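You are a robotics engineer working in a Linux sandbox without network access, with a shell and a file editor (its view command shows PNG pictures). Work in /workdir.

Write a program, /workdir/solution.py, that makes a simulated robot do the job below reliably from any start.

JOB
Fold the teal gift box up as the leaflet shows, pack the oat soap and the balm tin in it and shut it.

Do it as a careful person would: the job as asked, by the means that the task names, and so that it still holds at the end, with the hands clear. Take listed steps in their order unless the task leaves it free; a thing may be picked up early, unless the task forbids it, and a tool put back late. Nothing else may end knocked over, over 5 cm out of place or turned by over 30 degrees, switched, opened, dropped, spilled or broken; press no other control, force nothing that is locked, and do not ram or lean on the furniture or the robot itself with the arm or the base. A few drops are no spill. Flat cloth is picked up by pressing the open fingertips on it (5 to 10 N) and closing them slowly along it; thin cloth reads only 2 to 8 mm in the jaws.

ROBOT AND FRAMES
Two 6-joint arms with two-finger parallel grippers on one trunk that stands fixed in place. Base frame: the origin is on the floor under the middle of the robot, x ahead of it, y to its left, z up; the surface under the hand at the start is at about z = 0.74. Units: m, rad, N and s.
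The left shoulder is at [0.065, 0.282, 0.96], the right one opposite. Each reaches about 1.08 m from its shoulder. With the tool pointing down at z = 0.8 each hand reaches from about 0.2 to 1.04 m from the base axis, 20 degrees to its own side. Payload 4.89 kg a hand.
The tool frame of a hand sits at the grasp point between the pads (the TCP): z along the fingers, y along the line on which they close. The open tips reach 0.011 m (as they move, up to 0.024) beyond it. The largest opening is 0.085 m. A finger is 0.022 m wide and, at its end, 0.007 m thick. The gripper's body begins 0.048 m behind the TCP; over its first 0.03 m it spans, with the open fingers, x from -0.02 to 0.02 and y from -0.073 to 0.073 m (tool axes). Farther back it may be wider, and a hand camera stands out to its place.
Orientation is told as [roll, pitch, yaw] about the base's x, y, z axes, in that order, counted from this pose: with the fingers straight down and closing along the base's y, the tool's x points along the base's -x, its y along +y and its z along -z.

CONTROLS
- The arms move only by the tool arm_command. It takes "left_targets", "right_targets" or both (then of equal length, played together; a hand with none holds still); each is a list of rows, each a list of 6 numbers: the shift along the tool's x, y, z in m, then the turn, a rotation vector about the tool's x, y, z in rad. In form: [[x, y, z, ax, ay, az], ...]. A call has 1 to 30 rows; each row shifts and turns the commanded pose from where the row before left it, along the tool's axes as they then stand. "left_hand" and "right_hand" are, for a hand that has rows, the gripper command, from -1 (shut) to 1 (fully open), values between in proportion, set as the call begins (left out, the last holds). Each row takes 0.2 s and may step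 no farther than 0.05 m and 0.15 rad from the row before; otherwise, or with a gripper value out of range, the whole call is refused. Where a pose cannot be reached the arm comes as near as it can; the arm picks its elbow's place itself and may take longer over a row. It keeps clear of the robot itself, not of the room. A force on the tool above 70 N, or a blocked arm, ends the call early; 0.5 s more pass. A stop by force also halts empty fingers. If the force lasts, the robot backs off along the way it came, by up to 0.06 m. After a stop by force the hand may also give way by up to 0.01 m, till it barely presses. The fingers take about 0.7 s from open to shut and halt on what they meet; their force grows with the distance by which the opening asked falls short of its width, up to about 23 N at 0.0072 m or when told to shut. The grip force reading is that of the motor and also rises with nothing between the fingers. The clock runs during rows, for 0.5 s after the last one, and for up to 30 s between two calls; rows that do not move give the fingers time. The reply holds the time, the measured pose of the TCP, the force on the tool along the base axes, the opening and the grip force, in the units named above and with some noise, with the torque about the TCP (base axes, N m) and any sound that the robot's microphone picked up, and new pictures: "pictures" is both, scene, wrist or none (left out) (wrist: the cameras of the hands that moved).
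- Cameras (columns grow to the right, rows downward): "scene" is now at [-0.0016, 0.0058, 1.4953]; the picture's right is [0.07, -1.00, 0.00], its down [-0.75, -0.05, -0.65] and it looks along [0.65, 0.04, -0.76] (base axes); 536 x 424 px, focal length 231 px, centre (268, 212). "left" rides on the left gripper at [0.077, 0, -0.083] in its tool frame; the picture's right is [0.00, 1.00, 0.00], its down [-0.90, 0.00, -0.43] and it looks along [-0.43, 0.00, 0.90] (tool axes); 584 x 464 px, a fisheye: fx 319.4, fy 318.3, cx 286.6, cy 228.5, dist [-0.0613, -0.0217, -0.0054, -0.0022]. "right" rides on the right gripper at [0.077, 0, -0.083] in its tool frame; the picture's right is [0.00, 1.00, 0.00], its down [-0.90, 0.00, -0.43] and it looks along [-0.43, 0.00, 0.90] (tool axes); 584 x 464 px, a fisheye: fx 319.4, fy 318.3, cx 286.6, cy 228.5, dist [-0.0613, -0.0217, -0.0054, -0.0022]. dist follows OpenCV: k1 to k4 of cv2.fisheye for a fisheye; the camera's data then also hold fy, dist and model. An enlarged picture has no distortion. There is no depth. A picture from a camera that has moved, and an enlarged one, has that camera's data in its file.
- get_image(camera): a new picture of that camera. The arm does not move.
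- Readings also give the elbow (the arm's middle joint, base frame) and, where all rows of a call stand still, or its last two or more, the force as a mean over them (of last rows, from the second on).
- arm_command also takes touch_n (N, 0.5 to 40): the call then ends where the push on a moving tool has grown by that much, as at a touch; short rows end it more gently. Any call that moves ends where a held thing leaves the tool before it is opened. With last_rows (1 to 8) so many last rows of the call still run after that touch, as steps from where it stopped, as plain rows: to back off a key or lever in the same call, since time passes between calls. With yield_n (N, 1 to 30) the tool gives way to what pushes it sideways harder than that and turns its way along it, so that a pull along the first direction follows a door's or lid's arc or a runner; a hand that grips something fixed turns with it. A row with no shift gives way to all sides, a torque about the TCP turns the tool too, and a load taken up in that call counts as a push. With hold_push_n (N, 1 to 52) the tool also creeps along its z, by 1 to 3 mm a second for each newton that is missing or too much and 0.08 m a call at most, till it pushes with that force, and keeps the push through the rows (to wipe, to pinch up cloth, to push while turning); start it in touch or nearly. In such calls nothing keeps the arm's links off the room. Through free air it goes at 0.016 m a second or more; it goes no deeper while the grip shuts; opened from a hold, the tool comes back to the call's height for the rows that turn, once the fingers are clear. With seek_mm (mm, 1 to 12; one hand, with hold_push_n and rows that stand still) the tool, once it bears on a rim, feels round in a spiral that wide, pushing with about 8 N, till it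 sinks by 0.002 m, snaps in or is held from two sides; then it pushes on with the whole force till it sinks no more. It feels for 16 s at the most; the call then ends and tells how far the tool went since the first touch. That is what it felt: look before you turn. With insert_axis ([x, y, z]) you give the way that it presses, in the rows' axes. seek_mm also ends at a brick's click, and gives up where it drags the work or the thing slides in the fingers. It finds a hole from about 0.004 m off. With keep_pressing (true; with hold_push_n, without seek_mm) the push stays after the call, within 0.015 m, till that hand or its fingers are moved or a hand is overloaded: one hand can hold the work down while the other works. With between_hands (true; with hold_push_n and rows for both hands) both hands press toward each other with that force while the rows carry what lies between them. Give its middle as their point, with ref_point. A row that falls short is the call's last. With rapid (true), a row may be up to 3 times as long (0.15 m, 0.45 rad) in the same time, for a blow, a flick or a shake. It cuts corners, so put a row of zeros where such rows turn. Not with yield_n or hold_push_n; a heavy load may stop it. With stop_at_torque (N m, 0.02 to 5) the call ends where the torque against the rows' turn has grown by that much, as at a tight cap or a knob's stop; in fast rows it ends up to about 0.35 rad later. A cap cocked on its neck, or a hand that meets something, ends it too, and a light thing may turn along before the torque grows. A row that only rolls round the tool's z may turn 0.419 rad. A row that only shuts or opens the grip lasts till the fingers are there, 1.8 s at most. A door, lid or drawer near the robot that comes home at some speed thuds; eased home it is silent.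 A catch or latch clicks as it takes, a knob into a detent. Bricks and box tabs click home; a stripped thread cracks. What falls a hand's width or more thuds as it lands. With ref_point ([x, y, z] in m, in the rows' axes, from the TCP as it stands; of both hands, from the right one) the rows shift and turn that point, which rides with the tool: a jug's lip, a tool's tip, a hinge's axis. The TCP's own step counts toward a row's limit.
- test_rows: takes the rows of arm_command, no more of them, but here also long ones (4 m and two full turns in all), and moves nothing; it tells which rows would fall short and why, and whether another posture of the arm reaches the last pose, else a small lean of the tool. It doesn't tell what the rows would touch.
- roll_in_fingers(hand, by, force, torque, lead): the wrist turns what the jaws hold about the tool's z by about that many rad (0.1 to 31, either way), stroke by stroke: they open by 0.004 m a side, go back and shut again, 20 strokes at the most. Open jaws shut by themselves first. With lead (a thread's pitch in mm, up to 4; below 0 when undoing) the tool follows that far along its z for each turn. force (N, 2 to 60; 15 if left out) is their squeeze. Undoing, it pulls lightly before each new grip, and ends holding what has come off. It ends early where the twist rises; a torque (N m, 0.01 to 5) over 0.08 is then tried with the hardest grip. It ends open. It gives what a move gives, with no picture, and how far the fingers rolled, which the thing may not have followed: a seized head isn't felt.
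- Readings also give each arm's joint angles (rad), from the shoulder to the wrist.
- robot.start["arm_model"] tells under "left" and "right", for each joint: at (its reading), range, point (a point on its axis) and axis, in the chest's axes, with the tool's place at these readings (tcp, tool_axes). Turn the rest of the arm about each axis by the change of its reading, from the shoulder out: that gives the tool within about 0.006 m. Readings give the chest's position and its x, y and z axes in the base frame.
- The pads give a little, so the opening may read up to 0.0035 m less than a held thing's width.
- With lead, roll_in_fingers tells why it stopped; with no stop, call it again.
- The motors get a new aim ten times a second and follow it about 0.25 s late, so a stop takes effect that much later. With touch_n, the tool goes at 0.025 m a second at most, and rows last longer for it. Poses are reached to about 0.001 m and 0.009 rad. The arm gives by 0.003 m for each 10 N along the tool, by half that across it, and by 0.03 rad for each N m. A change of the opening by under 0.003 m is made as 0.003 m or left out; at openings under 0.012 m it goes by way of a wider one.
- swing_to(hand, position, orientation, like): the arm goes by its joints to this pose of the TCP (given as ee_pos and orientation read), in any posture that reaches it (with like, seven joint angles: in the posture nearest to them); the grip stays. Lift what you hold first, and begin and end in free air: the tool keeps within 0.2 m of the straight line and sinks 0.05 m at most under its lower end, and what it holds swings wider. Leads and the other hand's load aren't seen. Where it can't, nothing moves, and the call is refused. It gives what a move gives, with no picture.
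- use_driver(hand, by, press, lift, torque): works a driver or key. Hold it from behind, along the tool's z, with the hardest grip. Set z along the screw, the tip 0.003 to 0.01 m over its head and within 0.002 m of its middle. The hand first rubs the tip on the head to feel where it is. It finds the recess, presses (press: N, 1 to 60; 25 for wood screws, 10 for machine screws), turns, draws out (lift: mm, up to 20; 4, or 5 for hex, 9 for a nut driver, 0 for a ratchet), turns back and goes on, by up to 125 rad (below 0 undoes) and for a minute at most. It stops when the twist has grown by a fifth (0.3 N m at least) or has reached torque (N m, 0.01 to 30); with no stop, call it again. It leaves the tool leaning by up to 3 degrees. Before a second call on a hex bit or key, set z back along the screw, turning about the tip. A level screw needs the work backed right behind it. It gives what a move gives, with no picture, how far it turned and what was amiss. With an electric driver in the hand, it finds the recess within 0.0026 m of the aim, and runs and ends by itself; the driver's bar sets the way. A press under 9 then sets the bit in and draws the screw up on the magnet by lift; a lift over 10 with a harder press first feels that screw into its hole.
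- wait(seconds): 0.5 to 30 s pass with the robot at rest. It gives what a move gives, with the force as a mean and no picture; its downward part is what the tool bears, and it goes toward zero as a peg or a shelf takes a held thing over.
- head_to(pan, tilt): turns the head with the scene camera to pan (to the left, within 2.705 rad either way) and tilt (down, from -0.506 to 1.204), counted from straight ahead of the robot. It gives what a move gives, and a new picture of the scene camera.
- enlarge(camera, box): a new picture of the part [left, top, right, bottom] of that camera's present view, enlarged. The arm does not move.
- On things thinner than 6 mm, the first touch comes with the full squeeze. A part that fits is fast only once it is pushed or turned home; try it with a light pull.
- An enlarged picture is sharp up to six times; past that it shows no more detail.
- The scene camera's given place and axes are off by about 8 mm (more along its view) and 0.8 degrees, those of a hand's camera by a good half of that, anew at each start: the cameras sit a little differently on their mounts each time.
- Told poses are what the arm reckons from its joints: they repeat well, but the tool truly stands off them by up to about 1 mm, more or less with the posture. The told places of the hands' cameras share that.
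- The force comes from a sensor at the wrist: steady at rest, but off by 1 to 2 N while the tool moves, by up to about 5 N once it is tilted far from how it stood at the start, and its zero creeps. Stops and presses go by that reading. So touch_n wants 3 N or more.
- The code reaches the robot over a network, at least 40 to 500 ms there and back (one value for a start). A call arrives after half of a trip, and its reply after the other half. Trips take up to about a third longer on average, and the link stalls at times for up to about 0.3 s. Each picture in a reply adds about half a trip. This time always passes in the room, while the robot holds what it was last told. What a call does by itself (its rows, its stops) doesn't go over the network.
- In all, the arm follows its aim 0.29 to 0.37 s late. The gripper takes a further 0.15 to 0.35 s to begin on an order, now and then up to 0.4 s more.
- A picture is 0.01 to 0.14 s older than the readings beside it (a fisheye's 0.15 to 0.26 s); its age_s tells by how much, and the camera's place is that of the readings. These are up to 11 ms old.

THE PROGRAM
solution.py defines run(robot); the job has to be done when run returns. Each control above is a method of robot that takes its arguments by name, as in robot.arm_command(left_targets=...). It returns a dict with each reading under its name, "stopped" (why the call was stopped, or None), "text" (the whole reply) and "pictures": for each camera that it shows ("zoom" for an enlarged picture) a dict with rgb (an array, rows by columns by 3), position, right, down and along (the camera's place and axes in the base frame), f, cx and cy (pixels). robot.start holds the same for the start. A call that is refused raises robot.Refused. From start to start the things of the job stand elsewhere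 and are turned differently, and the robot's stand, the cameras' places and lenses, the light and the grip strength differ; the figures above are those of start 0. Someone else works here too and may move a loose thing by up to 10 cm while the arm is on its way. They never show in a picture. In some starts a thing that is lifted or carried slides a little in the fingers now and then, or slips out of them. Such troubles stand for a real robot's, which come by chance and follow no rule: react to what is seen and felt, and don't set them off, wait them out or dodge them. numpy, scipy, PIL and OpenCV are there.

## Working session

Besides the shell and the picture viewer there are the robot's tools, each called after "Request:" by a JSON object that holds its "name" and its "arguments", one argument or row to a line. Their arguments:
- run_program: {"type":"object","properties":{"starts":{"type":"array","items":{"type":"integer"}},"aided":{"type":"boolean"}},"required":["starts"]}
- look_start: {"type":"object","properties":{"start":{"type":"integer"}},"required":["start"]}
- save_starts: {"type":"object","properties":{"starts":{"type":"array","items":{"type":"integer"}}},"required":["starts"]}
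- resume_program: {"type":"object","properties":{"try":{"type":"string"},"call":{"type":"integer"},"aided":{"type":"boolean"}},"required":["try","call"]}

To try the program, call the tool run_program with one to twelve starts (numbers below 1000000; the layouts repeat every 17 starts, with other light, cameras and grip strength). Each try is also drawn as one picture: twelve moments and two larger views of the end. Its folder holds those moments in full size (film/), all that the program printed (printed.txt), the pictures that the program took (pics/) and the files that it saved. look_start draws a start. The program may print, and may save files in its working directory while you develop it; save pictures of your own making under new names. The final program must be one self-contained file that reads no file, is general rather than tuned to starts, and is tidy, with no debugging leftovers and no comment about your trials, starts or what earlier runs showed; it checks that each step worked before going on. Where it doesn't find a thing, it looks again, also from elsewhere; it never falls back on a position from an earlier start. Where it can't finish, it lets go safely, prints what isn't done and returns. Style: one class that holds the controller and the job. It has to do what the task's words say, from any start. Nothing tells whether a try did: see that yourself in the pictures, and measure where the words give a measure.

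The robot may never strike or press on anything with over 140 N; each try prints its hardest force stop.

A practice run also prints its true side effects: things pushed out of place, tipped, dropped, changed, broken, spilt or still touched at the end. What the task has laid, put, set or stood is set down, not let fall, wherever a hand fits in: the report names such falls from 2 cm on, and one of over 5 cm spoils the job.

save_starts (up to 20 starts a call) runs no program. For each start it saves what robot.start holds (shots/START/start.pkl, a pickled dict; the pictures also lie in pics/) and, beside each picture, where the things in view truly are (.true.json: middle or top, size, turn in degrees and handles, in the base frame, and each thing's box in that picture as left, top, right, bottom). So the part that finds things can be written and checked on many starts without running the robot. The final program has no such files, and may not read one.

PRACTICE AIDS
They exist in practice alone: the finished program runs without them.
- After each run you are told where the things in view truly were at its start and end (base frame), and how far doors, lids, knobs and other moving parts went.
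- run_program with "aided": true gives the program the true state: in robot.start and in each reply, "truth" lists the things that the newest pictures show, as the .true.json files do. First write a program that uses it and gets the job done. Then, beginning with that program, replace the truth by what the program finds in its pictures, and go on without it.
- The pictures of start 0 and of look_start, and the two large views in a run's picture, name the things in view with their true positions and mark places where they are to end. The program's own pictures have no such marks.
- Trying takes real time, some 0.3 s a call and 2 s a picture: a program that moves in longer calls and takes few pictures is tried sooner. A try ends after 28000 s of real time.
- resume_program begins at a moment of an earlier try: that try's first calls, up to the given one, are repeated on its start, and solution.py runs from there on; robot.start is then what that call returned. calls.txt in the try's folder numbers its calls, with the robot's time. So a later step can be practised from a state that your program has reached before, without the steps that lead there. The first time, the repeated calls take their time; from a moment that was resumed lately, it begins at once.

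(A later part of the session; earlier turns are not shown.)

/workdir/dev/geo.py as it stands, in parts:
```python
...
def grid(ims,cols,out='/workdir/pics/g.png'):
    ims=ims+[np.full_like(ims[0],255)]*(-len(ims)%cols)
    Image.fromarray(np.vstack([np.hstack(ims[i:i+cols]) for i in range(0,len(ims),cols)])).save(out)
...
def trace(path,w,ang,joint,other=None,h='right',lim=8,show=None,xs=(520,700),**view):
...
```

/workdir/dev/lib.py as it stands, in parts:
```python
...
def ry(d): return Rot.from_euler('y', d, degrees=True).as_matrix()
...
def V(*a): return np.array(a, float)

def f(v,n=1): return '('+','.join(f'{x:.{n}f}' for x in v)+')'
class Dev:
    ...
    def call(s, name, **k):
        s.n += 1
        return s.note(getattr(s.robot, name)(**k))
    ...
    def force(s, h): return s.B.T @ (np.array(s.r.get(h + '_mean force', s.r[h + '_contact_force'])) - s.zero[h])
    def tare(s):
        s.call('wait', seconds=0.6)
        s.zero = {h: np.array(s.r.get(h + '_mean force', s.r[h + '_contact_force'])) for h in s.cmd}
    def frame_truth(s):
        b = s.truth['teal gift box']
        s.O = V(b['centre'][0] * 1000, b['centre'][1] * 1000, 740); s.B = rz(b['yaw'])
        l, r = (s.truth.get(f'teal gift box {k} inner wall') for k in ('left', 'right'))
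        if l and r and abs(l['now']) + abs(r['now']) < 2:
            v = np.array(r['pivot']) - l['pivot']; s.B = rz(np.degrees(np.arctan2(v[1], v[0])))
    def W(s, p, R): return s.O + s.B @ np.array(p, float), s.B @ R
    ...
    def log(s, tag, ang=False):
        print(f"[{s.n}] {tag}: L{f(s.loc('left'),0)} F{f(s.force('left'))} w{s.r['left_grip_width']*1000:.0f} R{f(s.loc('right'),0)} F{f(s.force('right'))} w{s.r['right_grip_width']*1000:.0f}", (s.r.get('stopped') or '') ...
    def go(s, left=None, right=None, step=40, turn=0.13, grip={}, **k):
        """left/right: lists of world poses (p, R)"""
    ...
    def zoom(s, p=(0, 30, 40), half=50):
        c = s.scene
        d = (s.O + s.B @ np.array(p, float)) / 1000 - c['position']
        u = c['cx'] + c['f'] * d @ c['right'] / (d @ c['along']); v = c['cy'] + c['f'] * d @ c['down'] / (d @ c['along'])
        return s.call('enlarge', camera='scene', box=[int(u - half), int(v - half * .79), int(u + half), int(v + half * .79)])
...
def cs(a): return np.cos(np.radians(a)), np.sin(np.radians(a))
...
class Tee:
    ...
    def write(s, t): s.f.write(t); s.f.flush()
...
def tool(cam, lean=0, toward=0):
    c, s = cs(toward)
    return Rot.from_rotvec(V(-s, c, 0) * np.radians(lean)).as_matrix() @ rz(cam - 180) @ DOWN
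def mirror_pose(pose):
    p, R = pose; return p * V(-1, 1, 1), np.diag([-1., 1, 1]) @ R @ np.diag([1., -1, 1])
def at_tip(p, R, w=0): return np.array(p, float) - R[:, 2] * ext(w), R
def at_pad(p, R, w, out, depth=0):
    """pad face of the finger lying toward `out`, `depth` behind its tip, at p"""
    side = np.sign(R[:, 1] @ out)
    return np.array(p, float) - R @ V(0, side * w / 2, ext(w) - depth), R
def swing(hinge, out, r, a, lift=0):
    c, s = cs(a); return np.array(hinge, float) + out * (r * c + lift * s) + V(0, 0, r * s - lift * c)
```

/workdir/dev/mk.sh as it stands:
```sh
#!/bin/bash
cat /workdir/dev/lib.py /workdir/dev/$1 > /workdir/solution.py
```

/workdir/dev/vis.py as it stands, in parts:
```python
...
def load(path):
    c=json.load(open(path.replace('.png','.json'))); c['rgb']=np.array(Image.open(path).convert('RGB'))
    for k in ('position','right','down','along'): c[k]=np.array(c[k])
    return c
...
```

View /workdir/pics/leaf.png

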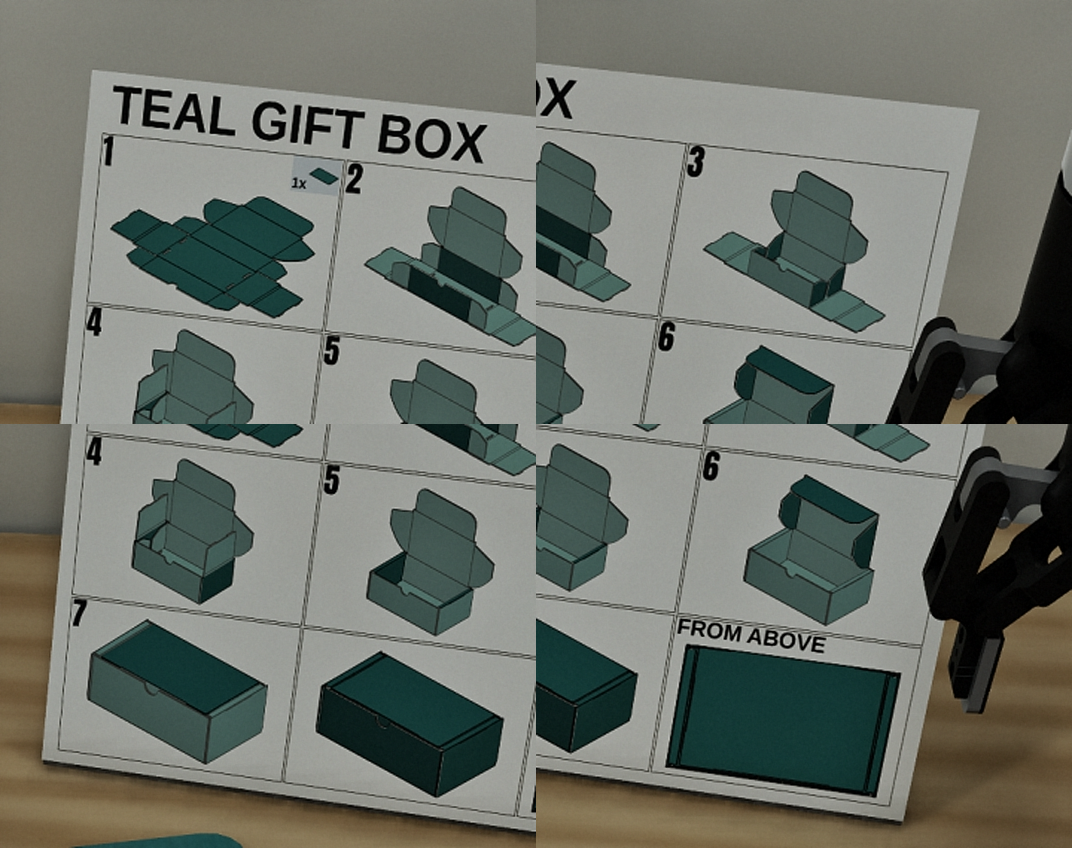

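View /workdir/pics/o.png

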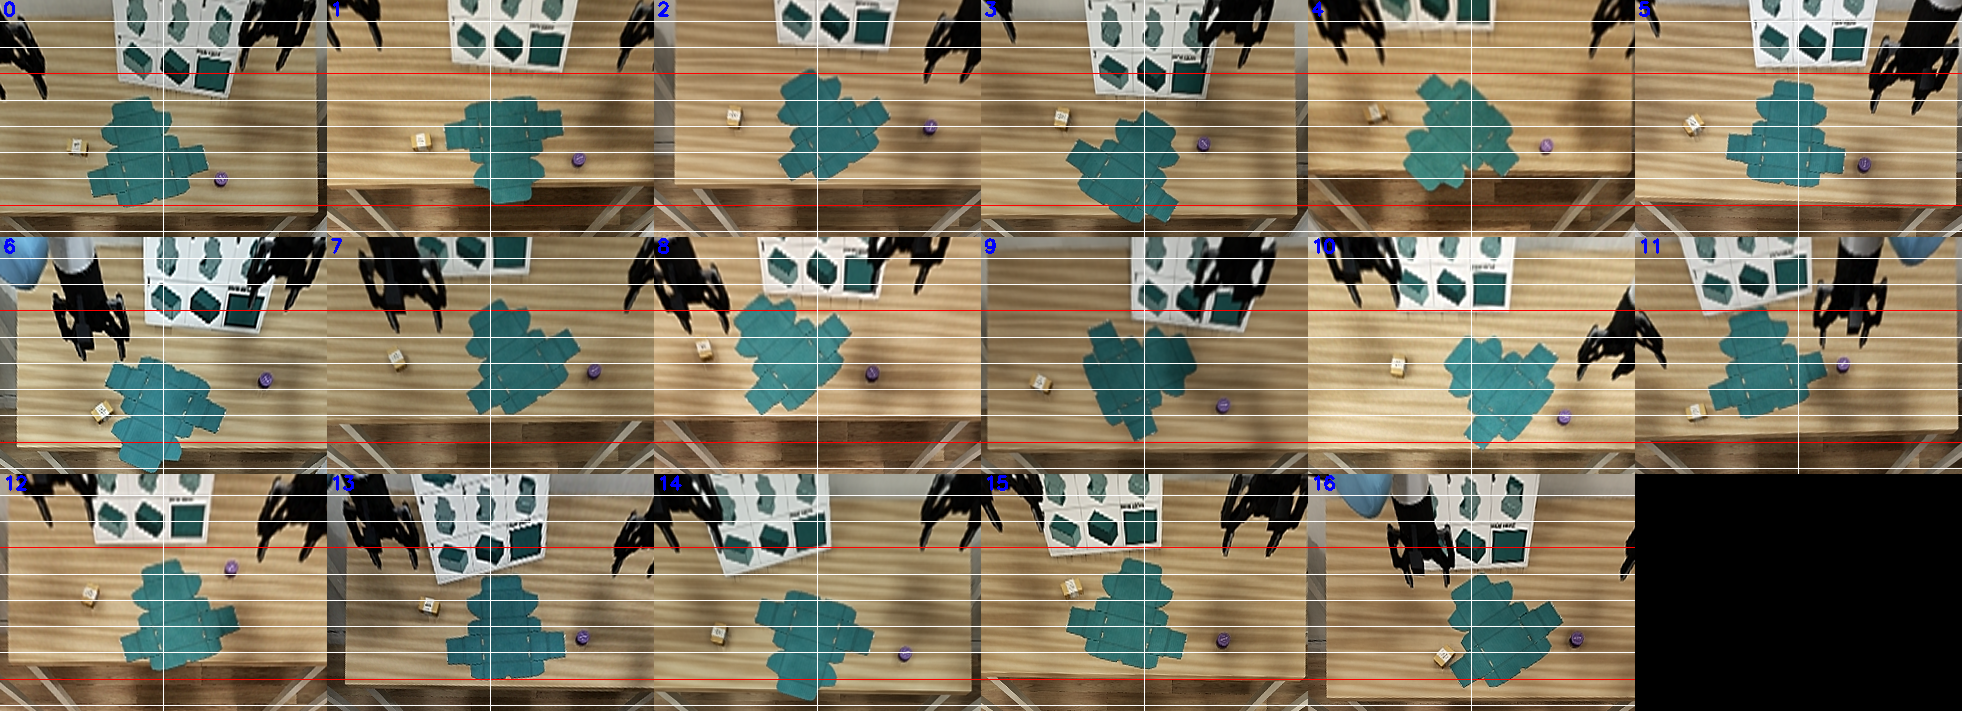

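```bash
cd /workdir; python3 -c "
import json
for t in json.load(open('shots/13/pics/000_scene.true.json'))['things']:
    print(t['name'], t.get('shut_open'), t.get('pivot'), t.get('handles'))
"; tail -20 runs/013_start13/printed.txt; cat runs/011_start13/calls.txt | head -30
```

```text
teal gift box None None None
oat soap None None None
teal gift box inside None None None
balm tin None None None
teal gift box left inner wall [90.0, 0.0] [0.612, 0.103, 0.741] [[0.608, 0.157, 0.741]]
teal gift box right inner wall [90.0, 0.0] [0.637, -0.222, 0.741] [[0.641, -0.276, 0.741]]
teal gift box left wall top [90.0, 0.0] [0.613, 0.097, 0.741] None
teal gift box right wall top [90.0, 0.0] [0.637, -0.215, 0.741] None
teal gift box left outer wall [90.0, 0.0] [0.618, 0.034, 0.741] None
teal gift box left back ear [90.0, 0.0] [0.704, 0.037, 0.741] [[0.695, 0.078, 0.741]]
teal gift box right outer wall [90.0, 0.0] [0.632, -0.152, 0.741] None
teal gift box right front ear [90.0, 0.0] [0.546, -0.156, 0.741] [[0.555, -0.197, 0.741]]
teal gift box left front ear [90.0, 0.0] [0.532, 0.024, 0.741] [[0.535, 0.066, 0.741]]
teal gift box right back ear [90.0, 0.0] [0.718, -0.142, 0.741] [[0.715, -0.185, 0.741]]
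teal gift box left lid wing [90.0, 0.0] [0.786, 0.035, 0.741] [[0.795, 0.082, 0.741]]
teal gift box right lid wing [90.0, 0.0] [0.798, -0.128, 0.741] [[0.814, -0.173, 0.741]]
[3] dwell: L(-42,26,14) F(-0.6,3.9,14.5) w86 R(60,-42,67) F(-0.3,-3.2,1.2) w0   FW=124 |(0,0,1) y-82 t0
[5] rel: L(-42,26,14) F(-1.1,4.4,14.6) w86 R(60,-104,44) F(-1.3,0.7,1.1) w0   FW=64 |(0,0,1) y-82 t0
[8] dwell: L(-42,26,14) F(-0.9,4.1,14.4) w86 R(60,-42,67) F(-0.4,-2.0,1.9) w0   FW=124 |(0,0,1) y-82 t0
[10] rel: L(-42,26,14) F(-1.0,4.1,14.3) w86 R(60,-104,44) F(-1.5,0.5,0.4) w0   FW=73 |(0,0,1) y-82 t0
[13] dwell: L(-42,26,13) F(-0.7,3.7,14.3) w86 R(60,-42,67) F(-0.1,-1.4,2.3) w0   FW=124 |(0,0,1) y-82 t0
[15] rel: L(-42,26,13) F(-1.9,3.3,14.4) w86 R(60,-105,44) F(-0.4,0.6,0.8) w0   FW=74 |(0,0,1) y-82 t0
[18] dwell: L(-42,26,14) F(-0.8,3.3,14.3) w86 R(60,-43,67) F(-1.1,-1.7,2.2) w0   FW=124 |(0,0,1) y-82 t0
[20] rel: L(-42,26,14) F(-1.1,3.3,14.3) w86 R(60,-104,43) F(-1.0,0.1,1.1) w0   FW=74 |(0,0,1) y-82 t0
[24] dwell: L(-42,25,13) F(-0.9,2.6,14.5) w86 R(59,-43,67) F(-0.6,-1.5,1.9) w0   FW=124 |(0,0,1) y-81 t0
[26] rel: L(-42,25,13) F(-1.9,2.5,14.8) w86 R(60,-104,44) F(-1.2,0.7,0.5) w0   FW=74 |(0,0,1) y-81 t0
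[32] dwell: L(-42,25,13) F(-0.8,1.9,14.6) w86 R(60,-43,67) F(-1.5,-1.2,2.7) w0   FW=124 |(0,0,1) y-81 t0
[34] rel: L(-42,25,13) F(-1.3,2.2,15.4) w86 R(60,-104,44) F(-1.3,1.6,1.4) w0   FW=74 |(0,0,1) y-81 t0
[37] later: L(-42,25,14) F(-1.0,1.5,14.7) w86 R(60,-104,44) F(-1.4,1.7,1.4) w0   FW=74 |(-0,-1,1) y-81 t0
1 3.4 s arm_command
2 5.1 s arm_command
3 6.5 s wait
4 8.4 s arm_command
5 10.2 s arm_command
6 11.7 s arm_command
7 13.2 s arm_command
8 14.7 s arm_command
9 16.3 s arm_command
10 18.2 s arm_command
11 18.4 s enlarge
12 20.5 s arm_command
13 20.8 s enlarge
14 22.8 s arm_command
15 23.1 s enlarge
16 25.1 s arm_command
17 25.4 s enlarge
18 25.9 s get_image
19 27.1 s arm_command
20 28.2 s arm_command
21 30.3 s arm_command
22 30.6 s enlarge
23 32.5 s arm_command
24 32.8 s enlarge
25 35.2 s arm_command
26 35.5 s enlarge
27 37.6 s arm_command
28 37.9 s enlarge
29 40.1 s arm_command
30 40.4 s enlarge
```

```bash
cd /workdir/dev; cat >> lib.py <<'EOF'

X, Y, Z = np.eye(3)
def hand(s): return 'right' if s > 0 else 'left'
class Job(Dev):
    """poses are written for the right hand; s=-1 mirrors them for the left"""
    def mv(d, s, poses, w=None, **k):
        poses = [poses] if isinstance(poses, tuple) else poses
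        h = hand(s)
        return d.go(**{h: [d.W(*(p if s > 0 else mirror_pose(p))) for p in poses]}, grip={} if w is None else {h: w}, **k)
    def here(d, s):
        p, R = d.cmd[hand(s)]; pose = d.B.T @ (p - d.O), d.B.T @ R
        return pose if s > 0 else mirror_pose(pose)
    def F(d, s): return d.force(hand(s)) * V(s, 1, 1)
    def up(d, s, dz, **k):
        p, R = d.here(s); return d.mv(s, (p + Z * dz, R), **k)
    def back(d, s, dist, **k):
        p, R = d.here(s); return d.mv(s, (p - R[:, 2] * dist, R), **k)
    def hold(d, s, x, y, R, high=110, depth=8):
        drop = 11 * abs(R[2, 0]) * .5 + 7 * abs(R[2, 1])
        d.mv(s, [at_tip((x, y, high), R)], w=0)
        d.mv(s, [at_tip((x, y, 12 + drop), R)], step=30)
        d.mv(s, [at_tip((x, y, 3 + drop - depth), R)], step=4)
    def pry(d, s, edge, n, hinge, out, R, w, force, amax, da, high=60):
        """edge: point on the edge, n: its normal"""
        edge = V(*edge, 0); n = V(*n, 0); hinge = V(*hinge, 1.5); out = V(*out, 0)
        z0 = 0.6 + 7 * abs(R[2, 1])
        P = lambda p: at_pad(p, R, w, n)
        d.mv(s, P(edge + n * 8 + Z * high), w=w)
        d.mv(s, P(edge + n * 8 + Z * 10)); d.mv(s, P(edge + n * 3 + Z * z0), step=5); d.tare()
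        g = 3
        for i in range(12):
            F = d.F(s) @ n
            if F > force - .7: break
            g -= 1.5 if F < 1 else max(.4, (force - F) / 3)
            d.mv(s, [P(edge + n * g + Z * z0)] * 3)
        d.log(f'pry g={g:.1f}')
        p0 = edge + n * g + Z * z0 - hinge; ax = np.cross(out, Z)
        arc = [hinge + Rot.from_rotvec(ax * np.radians(a)).apply(p0) for a in np.arange(da, amax + .1, da)]
        d.mv(s, [P(p) for p in arc], step=49); d.zoom(); d.log('pried', True)
        d.mv(s, [P(arc[-1] + n * 12), P(edge + n * 12 + Z * arc[-1][2])]); d.zoom(); d.log('rel', True)
    def look(d, tag=''):
        d.zoom(); d.log(tag, True)
    def dwell(d, t=10): d.call('wait', seconds=t)
def fw_path(w=45):
    H = V(55, -54, 1.5)
    P = lambda p, l: at_pad(p, tool(0, l, -90), w, -Y)
    return [P((55, -126, 20), 30), P((55, -124, 5), 30), P((55, -111, 5), 30)] + [P(swing(H, -Y, r, a, 1.5), l) for a, r, l in ((15, 55, 30), (30, 52, 30), (45, 50, 30), (60, 48, 30), (75, 47, 30), (90, 46, 30), (105, 46, 30), (120, 46, 30), (130, 46, 30), (138, 46, 30))]
def bw_path(angs, w=45, x=97):
    H = V(x, 54, 1.5)
    return [at_pad(swing(H, Y, 145, a, 1.5), tool(0, l, 90), w, Y) for a, l in angs]
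EOF
cat > o3.py <<'EOF'
from geo import *
hold=(at_tip((-45,28,3),tool(-90,10,150)),0)
ims=trace(fw_path(),45,dict(FW=10),'FW',hold,show=[2,12],az=-20,el=25,lim=5)
print()
hold=(at_tip((-45,-15,3),tool(-90,10,180)),0)
ims+=trace(bw_path([(a,25) for a in (10,20,35,50,65,80)]),45,dict(FW=82,BW=10),'BW',hold,show=[0,5],az=-20,el=25,lim=5,span=480,c=(0,60,80))
print()
hold=(at_tip((-190,0,3),tool(-90,20,180)),0)
ims+=trace(bw_path([(a,l) for a,l in ((40,25),(60,25),(80,25),(100,15),(120,5),(138,0))]),45,dict(FW=82,BW=40),'BW',hold,show=[0,5],az=-20,el=25,lim=5,span=480,c=(0,60,80))
grid(ims,3)
EOF
python3 o3.py
```

```text
0 10   q7=-0.9
1 10 r.pad+:table=2 r.back+:table=5  q7=-0.9
2 11 r.pad+:table=2 r.pad+:FW=0 r.back+:table=5  q7=-1.0
3 21 r.pad+:FW=0  q7=-1.0
4 35 r.pad+:FW=0  q7=-1.0
5 48 r.pad+:FW=0  q7=-1.0
6 60 r.pad+:FW=-0  q7=-1.0
7 75 r.pad+:FW=0  q7=-1.0
8 90 r.pad+:FW=-0  q7=-1.0
9 105 r.pad+:FW=-0  q7=-1.0
10 120 r.pad+:FW=0  q7=-1.1
11 130 r.pad+:FW=-0  q7=-1.1
12 138 r.pad+:FW=-0  q7=-1.1

0 17 r.pad-:lid=4 r.pad-:RLW=0 r.knuck-:TF=4  UNREACH700:418 q7=-1.4
1 25 r.pad-:lid=4 r.pad-:RLW=0 r.knuck-:TF=4  UNREACH700:385 q7=-1.3
2 38 r.pad-:lid=4 r.pad-:RLW=0 r.knuck-:TF=4  UNREACH700:379 q7=-1.3
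3 52 r.pad-:lid=4 r.pad-:RLW=2 r.knuck-:TF=4  UNREACH700:367 q7=-1.3
4 65 r.pad-:lid=4 r.pad-:RLW=-0 r.knuck-:TF=4 r.body:TF=4  UNREACH700:391 q7=-1.3
5 80 r.pad-:lid=4 r.pad-:RLW=0 r.body:TF=5  UNREACH700:372 q7=-1.3

0 43 r.pad-:lid=4 r.pad-:RLW=2 r.knuck-:TF=4 l.pad+:LIW=-1 l.back+:LIW=2 l.pad-:LIW=-0  UNREACH700:383 q7=-1.3
1 61 r.pad-:lid=4 r.pad-:RLW=2 r.knuck-:TF=4 r.body:TF=4 l.pad+:LIW=-1 l.back+:LIW=2 l.pad-:LIW=-0  UNREACH700:371 q7=-1.3
2 80 r.pad-:lid=4 r.pad-:RLW=0 r.body:TF=5 l.pad+:LIW=-1 l.back+:LIW=2 l.pad-:LIW=-0  UNREACH700:372 q7=-1.3
3 100 r.pad-:lid=4 r.pad-:RLW=-0 l.pad+:LIW=-1 l.back+:LIW=2 l.pad-:LIW=-0  UNREACH700:380 q7=-1.3
4 120 r.pad-:lid=4 r.pad-:RLW=-0 l.pad+:LIW=-1 l.back+:LIW=2 l.pad-:LIW=-0  UNREACH700:389 q7=-1.2
5 138 r.knuck+:TF=4 r.pad-:lid=4 r.pad-:RLW=-0 l.pad+:LIW=-1 l.back+:LIW=2 l.pad-:LIW=-0  UNREACH700:394 q7=-1.1
```

View /workdir/pics/g.png

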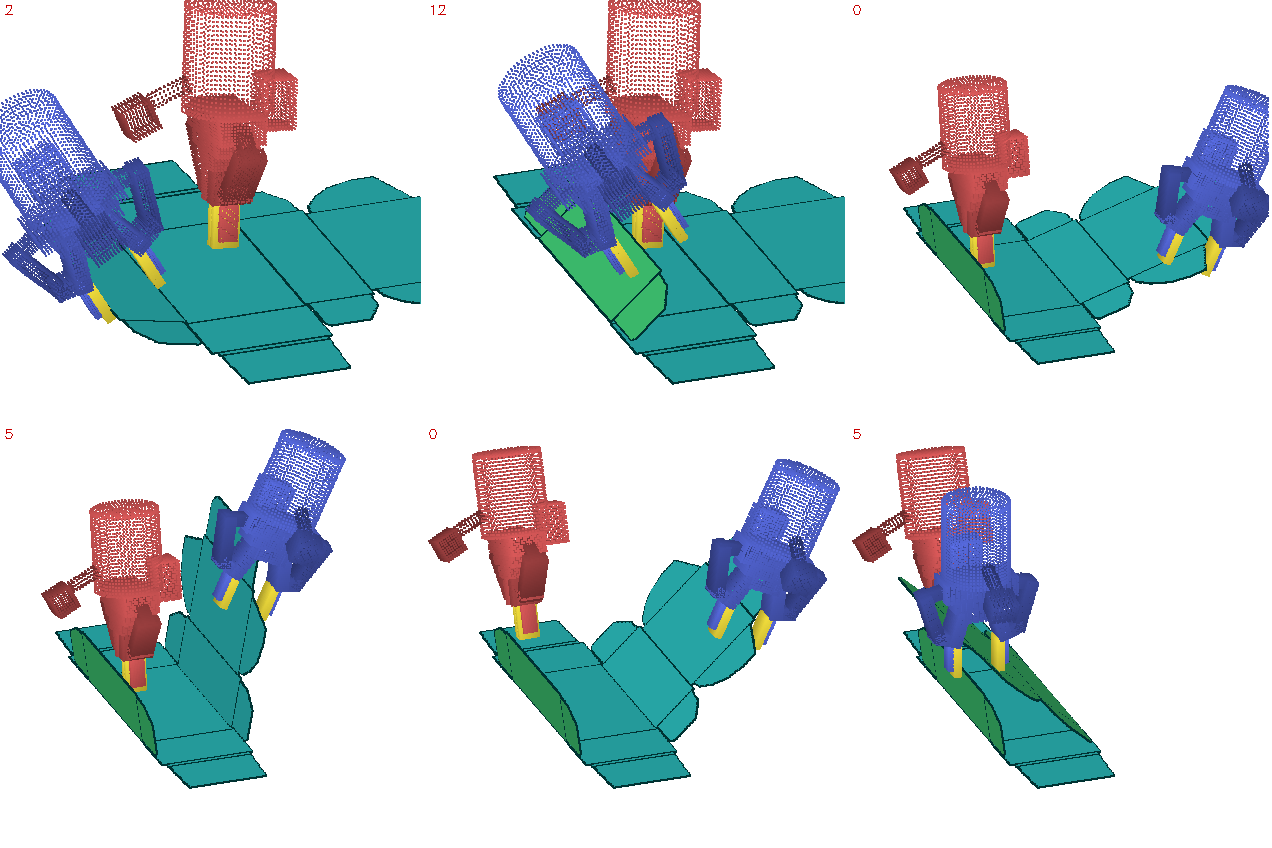

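```bash
cd /workdir/dev; python3 - <<'EOF'
s=open('lib.py').read()
s=s.replace("return [at_pad(swing(H, Y, 145, a, 1.5), tool(0, l, 90), w, Y) for a, l in angs]","return [at_pad(swing(H, Y, 145, a, 1.5), ry(15) @ tool(0, l, 90), w, Y) for a, l in angs]")
s+='''
def do_fw(d):
    d.hold(-1, 45, 28, tool(-90, 10, 30))
    d.pry(1, (55, -115.5), (0, -1), (55, -54), (0, -1), tool(0, 6, -90), 45, 8, 35, 7)
    d.mv(1, fw_path(), step=20); d.dwell(); d.look('fw')
    d.mv(1, fw_path()[-2:4:-1]); d.up(1, 70); d.look('fw rel')
    d.up(-1, 100); d.frame_truth()
def do_bw(d):
    d.hold(-1, 30, -12, tool(-90, 10, 0))
    d.mv(1, at_tip((120, 0, 150), tool(0)))
    n = V(.327, .945)
    d.pry(1, (100, 208.8), n, (100, 54), (0, 1), tool(-19, 4, 71), 45, 5, 30, 6)
    p = bw_path([(3, 20)])[0]
    d.mv(1, [(p[0] + Y * 25 + Z * 30, p[1]), (p[0] + Y * 25, p[1]), p] + bw_path([(a, 20) for a in range(10, 81, 10)]), step=25); d.dwell(5); d.look('bw80')
    d.mv(1, bw_path([(a, 20) for a in range(70, 29, -10)])); d.look('bw rel')
    d.up(-1, 110); d.frame_truth(); d.hold(-1, 185, 0, tool(-90, 15, 0))
    path = bw_path([(40, 20), (50, 20), (60, 20), (70, 20), (80, 20), (90, 18), (100, 15), (110, 10), (120, 5), (130, 0), (136, 0)])
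    d.mv(1, path, step=25); d.dwell(); d.look('bw136')
    d.mv(1, path[-2:1:-1]); p, R = d.here(1); d.mv(1, (p + X * 90 + Z * 30, R)); d.look('bw rel')
'''
open('lib.py','w').write(s)
EOF
cat > e7.py <<'EOF'
def run(robot):
    d = Job(robot); d.frame_truth()
    do_fw(d); do_bw(d)
EOF
./mk.sh e7.py
```

```text
(no output)
```

Request:
{"name": "run_program", "arguments": {
  "starts": [13],
  "aided": true
}}

```text
start 13: the program ran to its end; ended at 122 s after 61 calls; force stops 0; side effects: gift box left inner is still touched; picture: runs/014_start13/film.png
truly, at the start (base frame, m): teal gift box middle [0.625, -0.059, 0.741], turned -86.0 degrees; oat soap middle [0.769, 0.23, 0.749], turned -104.0 degrees; teal gift box inside top [0.629, -0.059, 0.743], turned -86.0 degrees; balm tin middle [0.658, -0.347, 0.749], turned -82.0 degrees; teal gift box left inner wall middle [0.61, 0.134, 0.741], turned to 0.0 degrees (shut 90.0, open 0.0); teal gift box right inner wall middle [0.64, -0.253, 0.741], turned to 0.0 degrees (shut 90.0, open 0.0); teal gift box left wall top middle [0.612, 0.1, 0.741], turned to 0.0 degrees (shut 90.0, open 0.0); teal gift box right wall top middle [0.637, -0.219, 0.741], turned to 0.0 degrees (shut 90.0, open 0.0); teal gift box left outer wall middle [0.615, 0.065, 0.741], turned to -0.0 degrees (shut 90.0, open 0.0); teal gift box left back ear middle [0.7, 0.061, 0.741], turned to 0.0 degrees (shut 90.0, open 0.0); teal gift box right outer wall middle [0.634, -0.184, 0.741], turned to -0.0 degrees (shut 90.0, open 0.0); teal gift box right front ear middle [0.55, -0.179, 0.741], turned to -0.0 degrees (shut 90.0, open 0.0); teal gift box left front ear middle [0.532, 0.048, 0.741], turned to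 -0.0 degrees (shut 90.0, open 0.0); teal gift box right back ear middle [0.717, -0.166, 0.741], turned to 0.0 degrees (shut 90.0, open 0.0); teal gift box left lid wing middle [0.786, 0.059, 0.741], turned to 0.0 degrees (shut 90.0, open 0.0); teal gift box right lid wing middle [0.802, -0.151, 0.741], turned to 0.0 degrees (shut 90.0, open 0.0)
truly, at the end (base frame, m): teal gift box middle [0.626, -0.06, 0.742], turned -85.0 degrees; oat soap middle [0.769, 0.23, 0.749], turned -104.0 degrees; teal gift box inside top [0.63, -0.059, 0.743], turned -85.0 degrees; balm tin middle [0.658, -0.347, 0.749], turned -82.0 degrees; teal gift box left inner wall middle [0.611, 0.134, 0.741], turned to 0.1 degrees (shut 90.0, open 0.0); teal gift box left wall top middle [0.613, 0.1, 0.741], turned to -0.1 degrees (shut 90.0, open 0.0); teal gift box left outer wall middle [0.616, 0.065, 0.742], turned to -0.0 degrees (shut 90.0, open 0.0); teal gift box left front ear middle [0.533, 0.047, 0.742], turned to 0.0 degrees (shut 90.0, open 0.0); teal gift box left back ear middle [0.701, 0.06, 0.742], turned to 0.0 degrees (shut 90.0, open 0.0); teal gift box left lid wing middle [0.787, 0.059, 0.742], turned to -0.1 degrees (shut 90.0, open 0.0); teal gift box right back ear middle [0.719, -0.166, 0.742], turned to 0.0 degrees (shut 90.0, open 0.0); teal gift box right lid wing middle [0.803, -0.151, 0.742], turned to 1.0 degrees (shut 90.0, open 0.0); teal gift box front wall middle [0.541, -0.067, 0.742], turned to 0.0 degrees (shut 90.0, open 0.0); teal gift box back wall middle [0.711, -0.053, 0.742], turned to -0.0 degrees (shut 90.0, open 0.0); teal gift box right inner wall middle [0.641, -0.253, 0.742], turned to 0.0 degrees (shut 90.0, open 0.0); teal gift box right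 wall top middle [0.639, -0.219, 0.742], turned to -0.0 degrees (shut 90.0, open 0.0)
truly, parts that move: teal gift box left inner wall turns from 90 (shut) to 0 (open) degrees: 0 at the start, 0 to 0.1 on the way, 0.1 at the end; teal gift box right inner wall turns from 90 (shut) to 0 (open) degrees: 0 at the start, 0 to 0 on the way, 0 at the end; teal gift box left wall top turns from 90 (shut) to 0 (open) degrees: 0 at the start, -0.1 to 0 on the way, -0.1 at the end; teal gift box right wall top turns from 90 (shut) to 0 (open) degrees: 0 at the start, 0 to 0 on the way, -0 at the end; teal gift box left outer wall turns from 90 (shut) to 0 (open) degrees: -0 at the start, -0 to -0 on the way, -0 at the end; teal gift box left back ear turns from 90 (shut) to 0 (open) degrees: 0 at the start, 0 to 0 on the way, 0 at the end; teal gift box right outer wall turns from 90 (shut) to 0 (open) degrees: -0 at the start, -0 to -0 on the way, 0 at the end; teal gift box right front ear turns from 90 (shut) to 0 (open) degrees: -0 at the start, -0 to -0 on the way, 0 at the end
[19] pry g=-14.5: L(-48,31,27) F(0.8,2.3,-0.9) w0 R(55,-82,27) F(0.7,-3.9,4.6) w46   
[21] pried: L(-48,31,27) F(0.6,2.1,-0.9) w0 R(55,-73,53) F(0.2,-0.3,-1.0) w45    |(1,1,1) y-85 t0
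[23] rel: L(-48,31,27) F(0.7,2.3,-1.2) w0 R(55,-107,52) F(0.7,0.8,-0.7) w45    |(1,1,1) y-85 t0
[26] fw: L(-48,31,27) F(1.0,2.3,-0.7) w0 R(55,-12,64) F(0.1,-0.2,0.0) w45    |(1,1,1) y-85 t0
[29] fw rel: L(-48,31,27) F(0.8,2.7,-1.2) w0 R(55,-82,136) F(0.5,0.9,-0.7) w45    |(1,1,1) y-85 t0
[42] pry g=-2.2: L(-34,-12,27) F(-0.0,-0.1,0.1) w0 R(93,189,26) F(1.0,4.2,-0.9) w46   
[44] pried: L(-34,-12,27) F(0.0,0.4,-0.4) w0 R(92,167,101) F(-0.3,0.1,-1.9) w45   RLW=1 |(0,0,1) y-85 t0
[46] rel: L(-34,-12,27) F(-0.3,-0.6,0.2) w0 R(97,200,101) F(-0.4,-0.5,-1.6) w45   RLW=1 |(0,0,1) y-85 t0
[49] bw80: L(-34,-12,27) F(0.1,0.5,-0.1) w0 R(104,67,172) F(-0.7,0.4,-0.6) w45    |(0,0,1) y-85 t0
[51] bw rel: L(-34,-12,27) F(0.4,0.0,-0.1) w0 R(104,167,101) F(0.3,-0.8,-1.1) w45   RLW=1 |(0,0,1) y-85 t0
[58] bw136: L(-191,-0,26) F(1.8,0.5,-1.2) w0 R(103,-72,125) F(-0.6,-0.5,-0.4) w45    |(0,0,2) y-85 t0
[61] bw rel: L(-191,-0,26) F(1.4,0.3,-0.8) w0 R(194,114,184) F(-0.9,-0.2,-1.1) w45   RLW=1 |(0,0,2) y-85 t0
```

```bash
cd /workdir/dev; cat > e8.py <<'EOF'
def run(robot):
    d = Job(robot); d.frame_truth()
    d.hold(-1, 45, 28, tool(-90, 10, 30))
    n=-Y; edge=V(55,-115.5,0)
    for w,lean in ((45,6),(85,6),(45,12)):
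        R=tool(0,lean,-90); P=lambda g,z: at_pad(edge+n*g+Z*(z+7*abs(R[2,1])),R,w,n)
        d.mv(1,P(8,40),w=w); d.mv(1,P(8,10)); d.mv(1,P(5,3),step=5); d.tare()
        out=[]; z=3
        while z>-4:
            z-=.7; d.mv(1,[P(5,z)]*3); out.append(f'{z:.1f}:{d.F(1)[2]:.1f}')
            if d.F(1)[2]>3: break
        print(w,lean,' '.join(out))
        z0=z+d.F(1)[2]/3.3; d.mv(1,[P(5,z0+.3)]*3); out=[]
        for g in np.arange(2,-5.1,-1):
            d.mv(1,[P(g,z0+.3)]*3); out.append(f'{g:.0f}:{f(d.F(1)[1:])}')
        print(f'z0={z0:.1f}',' '.join(out)); d.mv(1,P(8,z0+1)); d.mv(1,P(8,40))
EOF
./mk.sh e8.py
```

```text
(no output)
```

Request:
{"name": "run_program", "arguments": {
  "starts": [13],
  "aided": true
}}

```text
start 13: the program ran to its end; ended at 103 s after 69 calls; force stops 0; side effects: gift box is still touched; picture: runs/015_start13/film.png
truly, at the start (base frame, m): teal gift box middle [0.625, -0.059, 0.741], turned -86.0 degrees; oat soap middle [0.769, 0.23, 0.749], turned -104.0 degrees; teal gift box inside top [0.629, -0.059, 0.743], turned -86.0 degrees; balm tin middle [0.658, -0.347, 0.749], turned -82.0 degrees; teal gift box left inner wall middle [0.61, 0.134, 0.741], turned to 0.0 degrees (shut 90.0, open 0.0); teal gift box right inner wall middle [0.64, -0.253, 0.741], turned to 0.0 degrees (shut 90.0, open 0.0); teal gift box left wall top middle [0.612, 0.1, 0.741], turned to 0.0 degrees (shut 90.0, open 0.0); teal gift box right wall top middle [0.637, -0.219, 0.741], turned to 0.0 degrees (shut 90.0, open 0.0); teal gift box left outer wall middle [0.615, 0.065, 0.741], turned to -0.0 degrees (shut 90.0, open 0.0); teal gift box left back ear middle [0.7, 0.061, 0.741], turned to 0.0 degrees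 (shut 90.0, open 0.0); teal gift box right outer wall middle [0.634, -0.184, 0.741], turned to -0.0 degrees (shut 90.0, open 0.0); teal gift box right front ear middle [0.55, -0.179, 0.741], turned to -0.0 degrees (shut 90.0, open 0.0); teal gift box left front ear middle [0.532, 0.048, 0.741], turned to -0.0 degrees (shut 90.0, open 0.0); teal gift box right back ear middle [0.717, -0.166, 0.741], turned to 0.0 degrees (shut 90.0, open 0.0); teal gift box left lid wing middle [0.786, 0.059, 0.741], turned to 0.0 degrees (shut 90.0, open 0.0); teal gift box right lid wing middle [0.802, -0.151, 0.741], turned to 0.0 degrees (shut 90.0, open 0.0)
truly, at the end (base frame, m): teal gift box middle [0.628, -0.06, 0.741], turned -85.0 degrees; oat soap middle [0.769, 0.23, 0.749], turned -104.0 degrees; teal gift box inside top [0.632, -0.059, 0.743], turned -85.0 degrees; balm tin middle [0.658, -0.347, 0.749], turned -82.0 degrees; teal gift box back wall middle [0.713, -0.052, 0.741], turned to 0.0 degrees (shut 90.0, open 0.0); teal gift box left outer wall middle [0.617, 0.065, 0.742], turned to 0.0 degrees (shut 90.0, open 0.0); teal gift box front wall middle [0.543, -0.068, 0.742], turned to -0.0 degrees (shut 90.0, open 0.0); teal gift box left back ear middle [0.701, 0.061, 0.742], turned to 0.0 degrees (shut 90.0, open 0.0); teal gift box right front ear middle [0.555, -0.181, 0.742], turned to 0.0 degrees (shut 90.0, open 0.0); teal gift box left wall top middle [0.613, 0.099, 0.742], turned to -0.0 degrees (shut 90.0, open 0.0); teal gift box left front ear middle [0.534, 0.046, 0.742], turned to 0.0 degrees (shut 90.0, open 0.0); teal gift box right outer wall middle [0.639, -0.184, 0.742], turned to -0.0 degrees (shut 90.0, open 0.0); teal gift box lid middle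 [0.797, -0.044, 0.741], turned to -0.0 degrees (shut 90.0, open 0.0); teal gift box left inner wall middle [0.61, 0.133, 0.742], turned to -0.0 degrees (shut 90.0, open 0.0); teal gift box left lid wing middle [0.787, 0.06, 0.742], turned to 0.0 degrees (shut 90.0, open 0.0); teal gift box right wall top middle [0.643, -0.219, 0.742], turned to -0.0 degrees (shut 90.0, open 0.0)
truly, parts that move: teal gift box left inner wall turns from 90 (shut) to 0 (open) degrees: 0 at the start, 0 to 0 on the way, -0 at the end; teal gift box right inner wall turns from 90 (shut) to 0 (open) degrees: 0 at the start, 0 to 0 on the way, 0 at the end; teal gift box left wall top turns from 90 (shut) to 0 (open) degrees: 0 at the start, 0 to 0 on the way, -0 at the end; teal gift box right wall top turns from 90 (shut) to 0 (open) degrees: 0 at the start, 0 to 0 on the way, -0 at the end; teal gift box left outer wall turns from 90 (shut) to 0 (open) degrees: -0 at the start, -0 to -0 on the way, 0 at the end; teal gift box left back ear turns from 90 (shut) to 0 (open) degrees: 0 at the start, 0 to 0 on the way, 0 at the end; teal gift box right outer wall turns from 90 (shut) to 0 (open) degrees: -0 at the start, -0 to -0 on the way, -0 at the end; teal gift box right front ear turns from 90 (shut) to 0 (open) degrees: -0 at the start, -0 to -0 on the way, 0 at the end
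45 6 2.3:0.0 1.6:0.1 0.9:0.1 0.2:-0.2 -0.5:0.7 -1.2:1.0 -1.9:4.1
z0=-0.6 2:(0.2,-0.0) 1:(-0.6,1.0) 0:(-0.3,-0.4) -1:(-2.0,-0.8) -2:(-2.8,-0.9) -3:(-3.8,-0.7) -4:(-4.5,-0.8) -5:(-5.0,-0.4)
85 6 2.3:0.0 1.6:0.2 0.9:-0.0 0.2:0.2 -0.5:0.6 -1.2:1.9 -1.9:4.4
z0=-0.6 2:(-0.2,-0.3) 1:(-0.7,0.4) 0:(-0.4,0.8) -1:(-0.2,0.4) -2:(-0.6,0.5) -3:(-1.2,-0.1) -4:(-3.1,1.3) -5:(-5.2,0.5)
45 12 2.3:-0.0 1.6:-0.3 0.9:-0.4 0.2:-0.6 -0.5:-0.6 -1.2:0.9 -1.9:4.5
z0=-0.5 2:(0.1,-0.1) 1:(-0.2,-0.1) 0:(-0.4,0.0) -1:(-0.7,-0.2) -2:(-0.6,-0.2) -3:(-0.4,0.2) -4:(-1.7,1.4) -5:(-1.8,2.9)
```

```bash
cd /workdir/dev; cat > e9.py <<'EOF'
def run(robot):
    d = Job(robot); d.frame_truth()
    cases=[('RIW',(-30,0),(223.5,0),(1,0),(93.3,0),(1,0),-90,0,12,['right outer wall','right wall top','right inner wall']),
           ('BW',(-20,-12),(100,208.8),(.327,.945),(100,54),(0,1),-19,71,10,['back wall','lid','right lid wing'])]
    for name,hp,edge,n,hinge,out,cam,tw,amax,names in cases:
        d.hold(-1, -hp[0], hp[1], tool(-90, 10, 0), depth=10)
        edge=V(*edge,0); n=V(*n,0); hinge=V(*hinge,1.5); ax=np.cross(V(*out,0),Z); w=60
        d.mv(1,at_tip(edge+Z*100,tool(cam)),w=w)
        for lean in (0,6):
            R=tool(cam,lean,tw); P=lambda p: at_pad(p,R,w,n)
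            z=7*cs(lean)[1]
            d.mv(1,P(edge+n*6+Z*12)); d.mv(1,P(edge+n*6+Z*(z+1)),step=5); d.tare(); z+=1
            while z>-4:
                z-=1; d.mv(1,[P(edge+n*6+Z*z)]*3)
                if d.F(1)[2]>2.5: break
            z+=d.F(1)[2]/4.5
            out_=[]
            for dz in (-.3,.5,1.2):
                res=[]
                for inter in (2,3.5,5):
                    d.mv(1,[P(edge+n*4+Z*(z+dz))]*2); 
                    p0=edge-n*inter+Z*(z+dz)
                    d.mv(1,[P(p0),P(p0)]+[P(hinge+Rot.from_rotvec(ax*np.radians(a)).apply(p0-hinge)) for a in np.linspace(0,amax,4)[1:]],step=49)
                    F=d.F(1)@n; d.call('get_image',camera='scene')
                    res.append(f"{F:.1f}N "+'/'.join(f"{d.truth['teal gift box '+k]['now']:.0f}" for k in names))
                    d.mv(1,[P(edge+n*8+Z*30),P(edge+n*8+Z*8)])
                out_.append(f'dz{dz}: '+' | '.join(res))
            print(name,'lean',lean,f'z={z:.1f}'); print('\n'.join(out_)); d.log('',True)
        d.up(1,100); d.up(-1,60)
EOF
./mk.sh e9.py
```

```text
(no output)
```

Request:
{"name": "run_program", "arguments": {
  "starts": [13],
  "aided": true
}}

```text
start 13: the program ran to its end; ended at 232 s after 176 calls; force stops 0; side effects: none; picture: runs/016_start13/film.png
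truly, at the start (base frame, m): teal gift box middle [0.625, -0.059, 0.741], turned -86.0 degrees; oat soap middle [0.769, 0.23, 0.749], turned -104.0 degrees; teal gift box inside top [0.629, -0.059, 0.743], turned -86.0 degrees; balm tin middle [0.658, -0.347, 0.749], turned -82.0 degrees; teal gift box left inner wall middle [0.61, 0.134, 0.741], turned to 0.0 degrees (shut 90.0, open 0.0); teal gift box right inner wall middle [0.64, -0.253, 0.741], turned to 0.0 degrees (shut 90.0, open 0.0); teal gift box left wall top middle [0.612, 0.1, 0.741], turned to 0.0 degrees (shut 90.0, open 0.0); teal gift box right wall top middle [0.637, -0.219, 0.741], turned to 0.0 degrees (shut 90.0, open 0.0); teal gift box left outer wall middle [0.615, 0.065, 0.741], turned to -0.0 degrees (shut 90.0, open 0.0); teal gift box left back ear middle [0.7, 0.061, 0.741], turned to 0.0 degrees (shut 90.0, open 0.0); teal gift box right outer wall middle [0.634, -0.184, 0.741], turned to -0.0 degrees (shut 90.0, open 0.0); teal gift box right front ear middle [0.55, -0.179, 0.741], turned to -0.0 degrees (shut 90.0, open 0.0); teal gift box left front ear middle [0.532, 0.048, 0.741], turned to -0.0 degrees (shut 90.0, open 0.0); teal gift box right back ear middle [0.717, -0.166, 0.741], turned to 0.0 degrees (shut 90.0, open 0.0); teal gift box left lid wing middle [0.786, 0.059, 0.741], turned to 0.0 degrees (shut 90.0, open 0.0); teal gift box right lid wing middle [0.802, -0.151, 0.741], turned to 0.0 degrees (shut 90.0, open 0.0)
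truly, at the end (base frame, m): teal gift box middle [0.624, -0.058, 0.741], turned -86.0 degrees; oat soap middle [0.769, 0.23, 0.749], turned -104.0 degrees; teal gift box inside top [0.628, -0.057, 0.743], turned -86.0 degrees; balm tin middle [0.658, -0.347, 0.749], turned -82.0 degrees; teal gift box front wall middle [0.539, -0.063, 0.742], turned to 0.0 degrees (shut 90.0, open 0.0); teal gift box back wall middle [0.71, -0.052, 0.742], turned to 0.1 degrees (shut 90.0, open 0.0); teal gift box left outer wall middle [0.616, 0.067, 0.742], turned to 0.0 degrees (shut 90.0, open 0.0); teal gift box right lid wing middle [0.8, -0.152, 0.742], turned to 1.2 degrees (shut 90.0, open 0.0); teal gift box left front ear middle [0.533, 0.05, 0.742], turned to 0.0 degrees (shut 90.0, open 0.0); teal gift box left back ear middle [0.701, 0.061, 0.742], turned to 0.0 degrees (shut 90.0, open 0.0); teal gift box left wall top middle [0.614, 0.102, 0.742], turned to -0.0 degrees (shut 90.0, open 0.0); teal gift box lid middle [0.793, -0.047, 0.742], turned to -0.1 degrees (shut 90.0, open 0.0); teal gift box right outer wall middle [0.632, -0.182, 0.742], turned to 0.0 degrees (shut 90.0, open 0.0); teal gift box tuck flap middle [0.873, -0.042, 0.742], turned to 0.1 degrees (shut 90.0, open 0.0); teal gift box right back ear middle [0.715, -0.166, 0.742], turned to 0.0 degrees (shut 90.0, open 0.0); teal gift box right front ear middle [0.547, -0.177, 0.742], turned to 0.0 degrees (shut 90.0, open 0.0)
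truly, parts that move: teal gift box left inner wall turns from 90 (shut) to 0 (open) degrees: 0 at the start, 0 to 0 on the way, -0 at the end; teal gift box right inner wall turns from 90 (shut) to 0 (open) degrees: 0 at the start, -0.2 to 10.4 on the way, 0.2 at the end; teal gift box left wall top turns from 90 (shut) to 0 (open) degrees: 0 at the start, 0 to 0 on the way, -0 at the end; teal gift box right wall top turns from 90 (shut) to 0 (open) degrees: 0 at the start, -0.4 to 10.6 on the way, -0 at the end; teal gift box left outer wall turns from 90 (shut) to 0 (open) degrees: -0 at the start, -0 to -0 on the way, 0 at the end; teal gift box left back ear turns from 90 (shut) to 0 (open) degrees: 0 at the start, 0 to 0 on the way, 0 at the end; teal gift box right outer wall turns from 90 (shut) to 0 (open) degrees: -0 at the start, -0 to 7.3 on the way, 0 at the end; teal gift box right front ear turns from 90 (shut) to 0 (open) degrees: -0 at the start, -0 to -0 on the way, 0 at the end
RIW lean 0 z=-0.1
dz-0.3: 0.8N 0/-0/0 | -0.8N 0/-0/0 | 4.8N 2/9/9
dz0.5: 2.1N 6/5/5 | 3.9N 4/7/7 | 5.8N 2/10/10
dz1.2: 0.1N 0/-0/0 | -0.0N 0/-0/0 | -0.7N 0/-0/-0
[45] : L(-35,1,26) F(-1.2,1.0,0.5) w0 R(201,0,26) F(-0.2,0.3,-3.6) w60    |(-1,0,1) y-86 t0
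RIW lean 6 z=0.6
dz-0.3: 2.4N 7/5/5 | 4.0N 5/7/6 | 4.5N 3/9/9
dz0.5: 1.8N 7/5/5 | 3.3N 5/7/7 | 5.4N 2/10/10
dz1.2: 3.2N 7/5/5 | 3.5N 5/7/7 | 4.5N 2/11/10
[86] : L(-34,1,26) F(0.1,0.7,0.0) w0 R(204,0,30) F(0.1,0.1,-0.5) w60    |(-1,1,1) y-86 t0
BW lean 0 z=-0.2
dz-0.3: 3.8N 6/4/2 | 6.2N 6/5/2 | 7.1N 6/5/3
dz0.5: 0.1N 0/-0/0 | 5.2N 6/5/1 | 6.7N 6/5/1
dz1.2: 0.8N 0/-0/0 | 5.2N 6/5/0 | 7.7N 6/5/1
[133] : L(-25,-12,27) F(0.3,-1.2,1.0) w0 R(93,188,27) F(-1.3,0.9,-4.7) w60   RLW=1 |(-1,-1,1) y-86 t0
BW lean 6 z=0.4
dz-0.3: -1.1N 0/-0/1 | 3.3N 6/5/1 | 5.6N 6/5/2
dz0.5: -0.9N 0/-0/1 | 2.7N 6/5/1 | 5.2N 6/5/2
dz1.2: -0.5N -0/0/1 | 3.4N 7/5/1 | 5.3N 6/5/2
[174] : L(-24,-12,27) F(0.5,0.4,0.1) w0 R(93,190,30) F(-0.4,-0.7,-0.8) w60   RLW=1 |(-1,-1,1) y-86 t0
```

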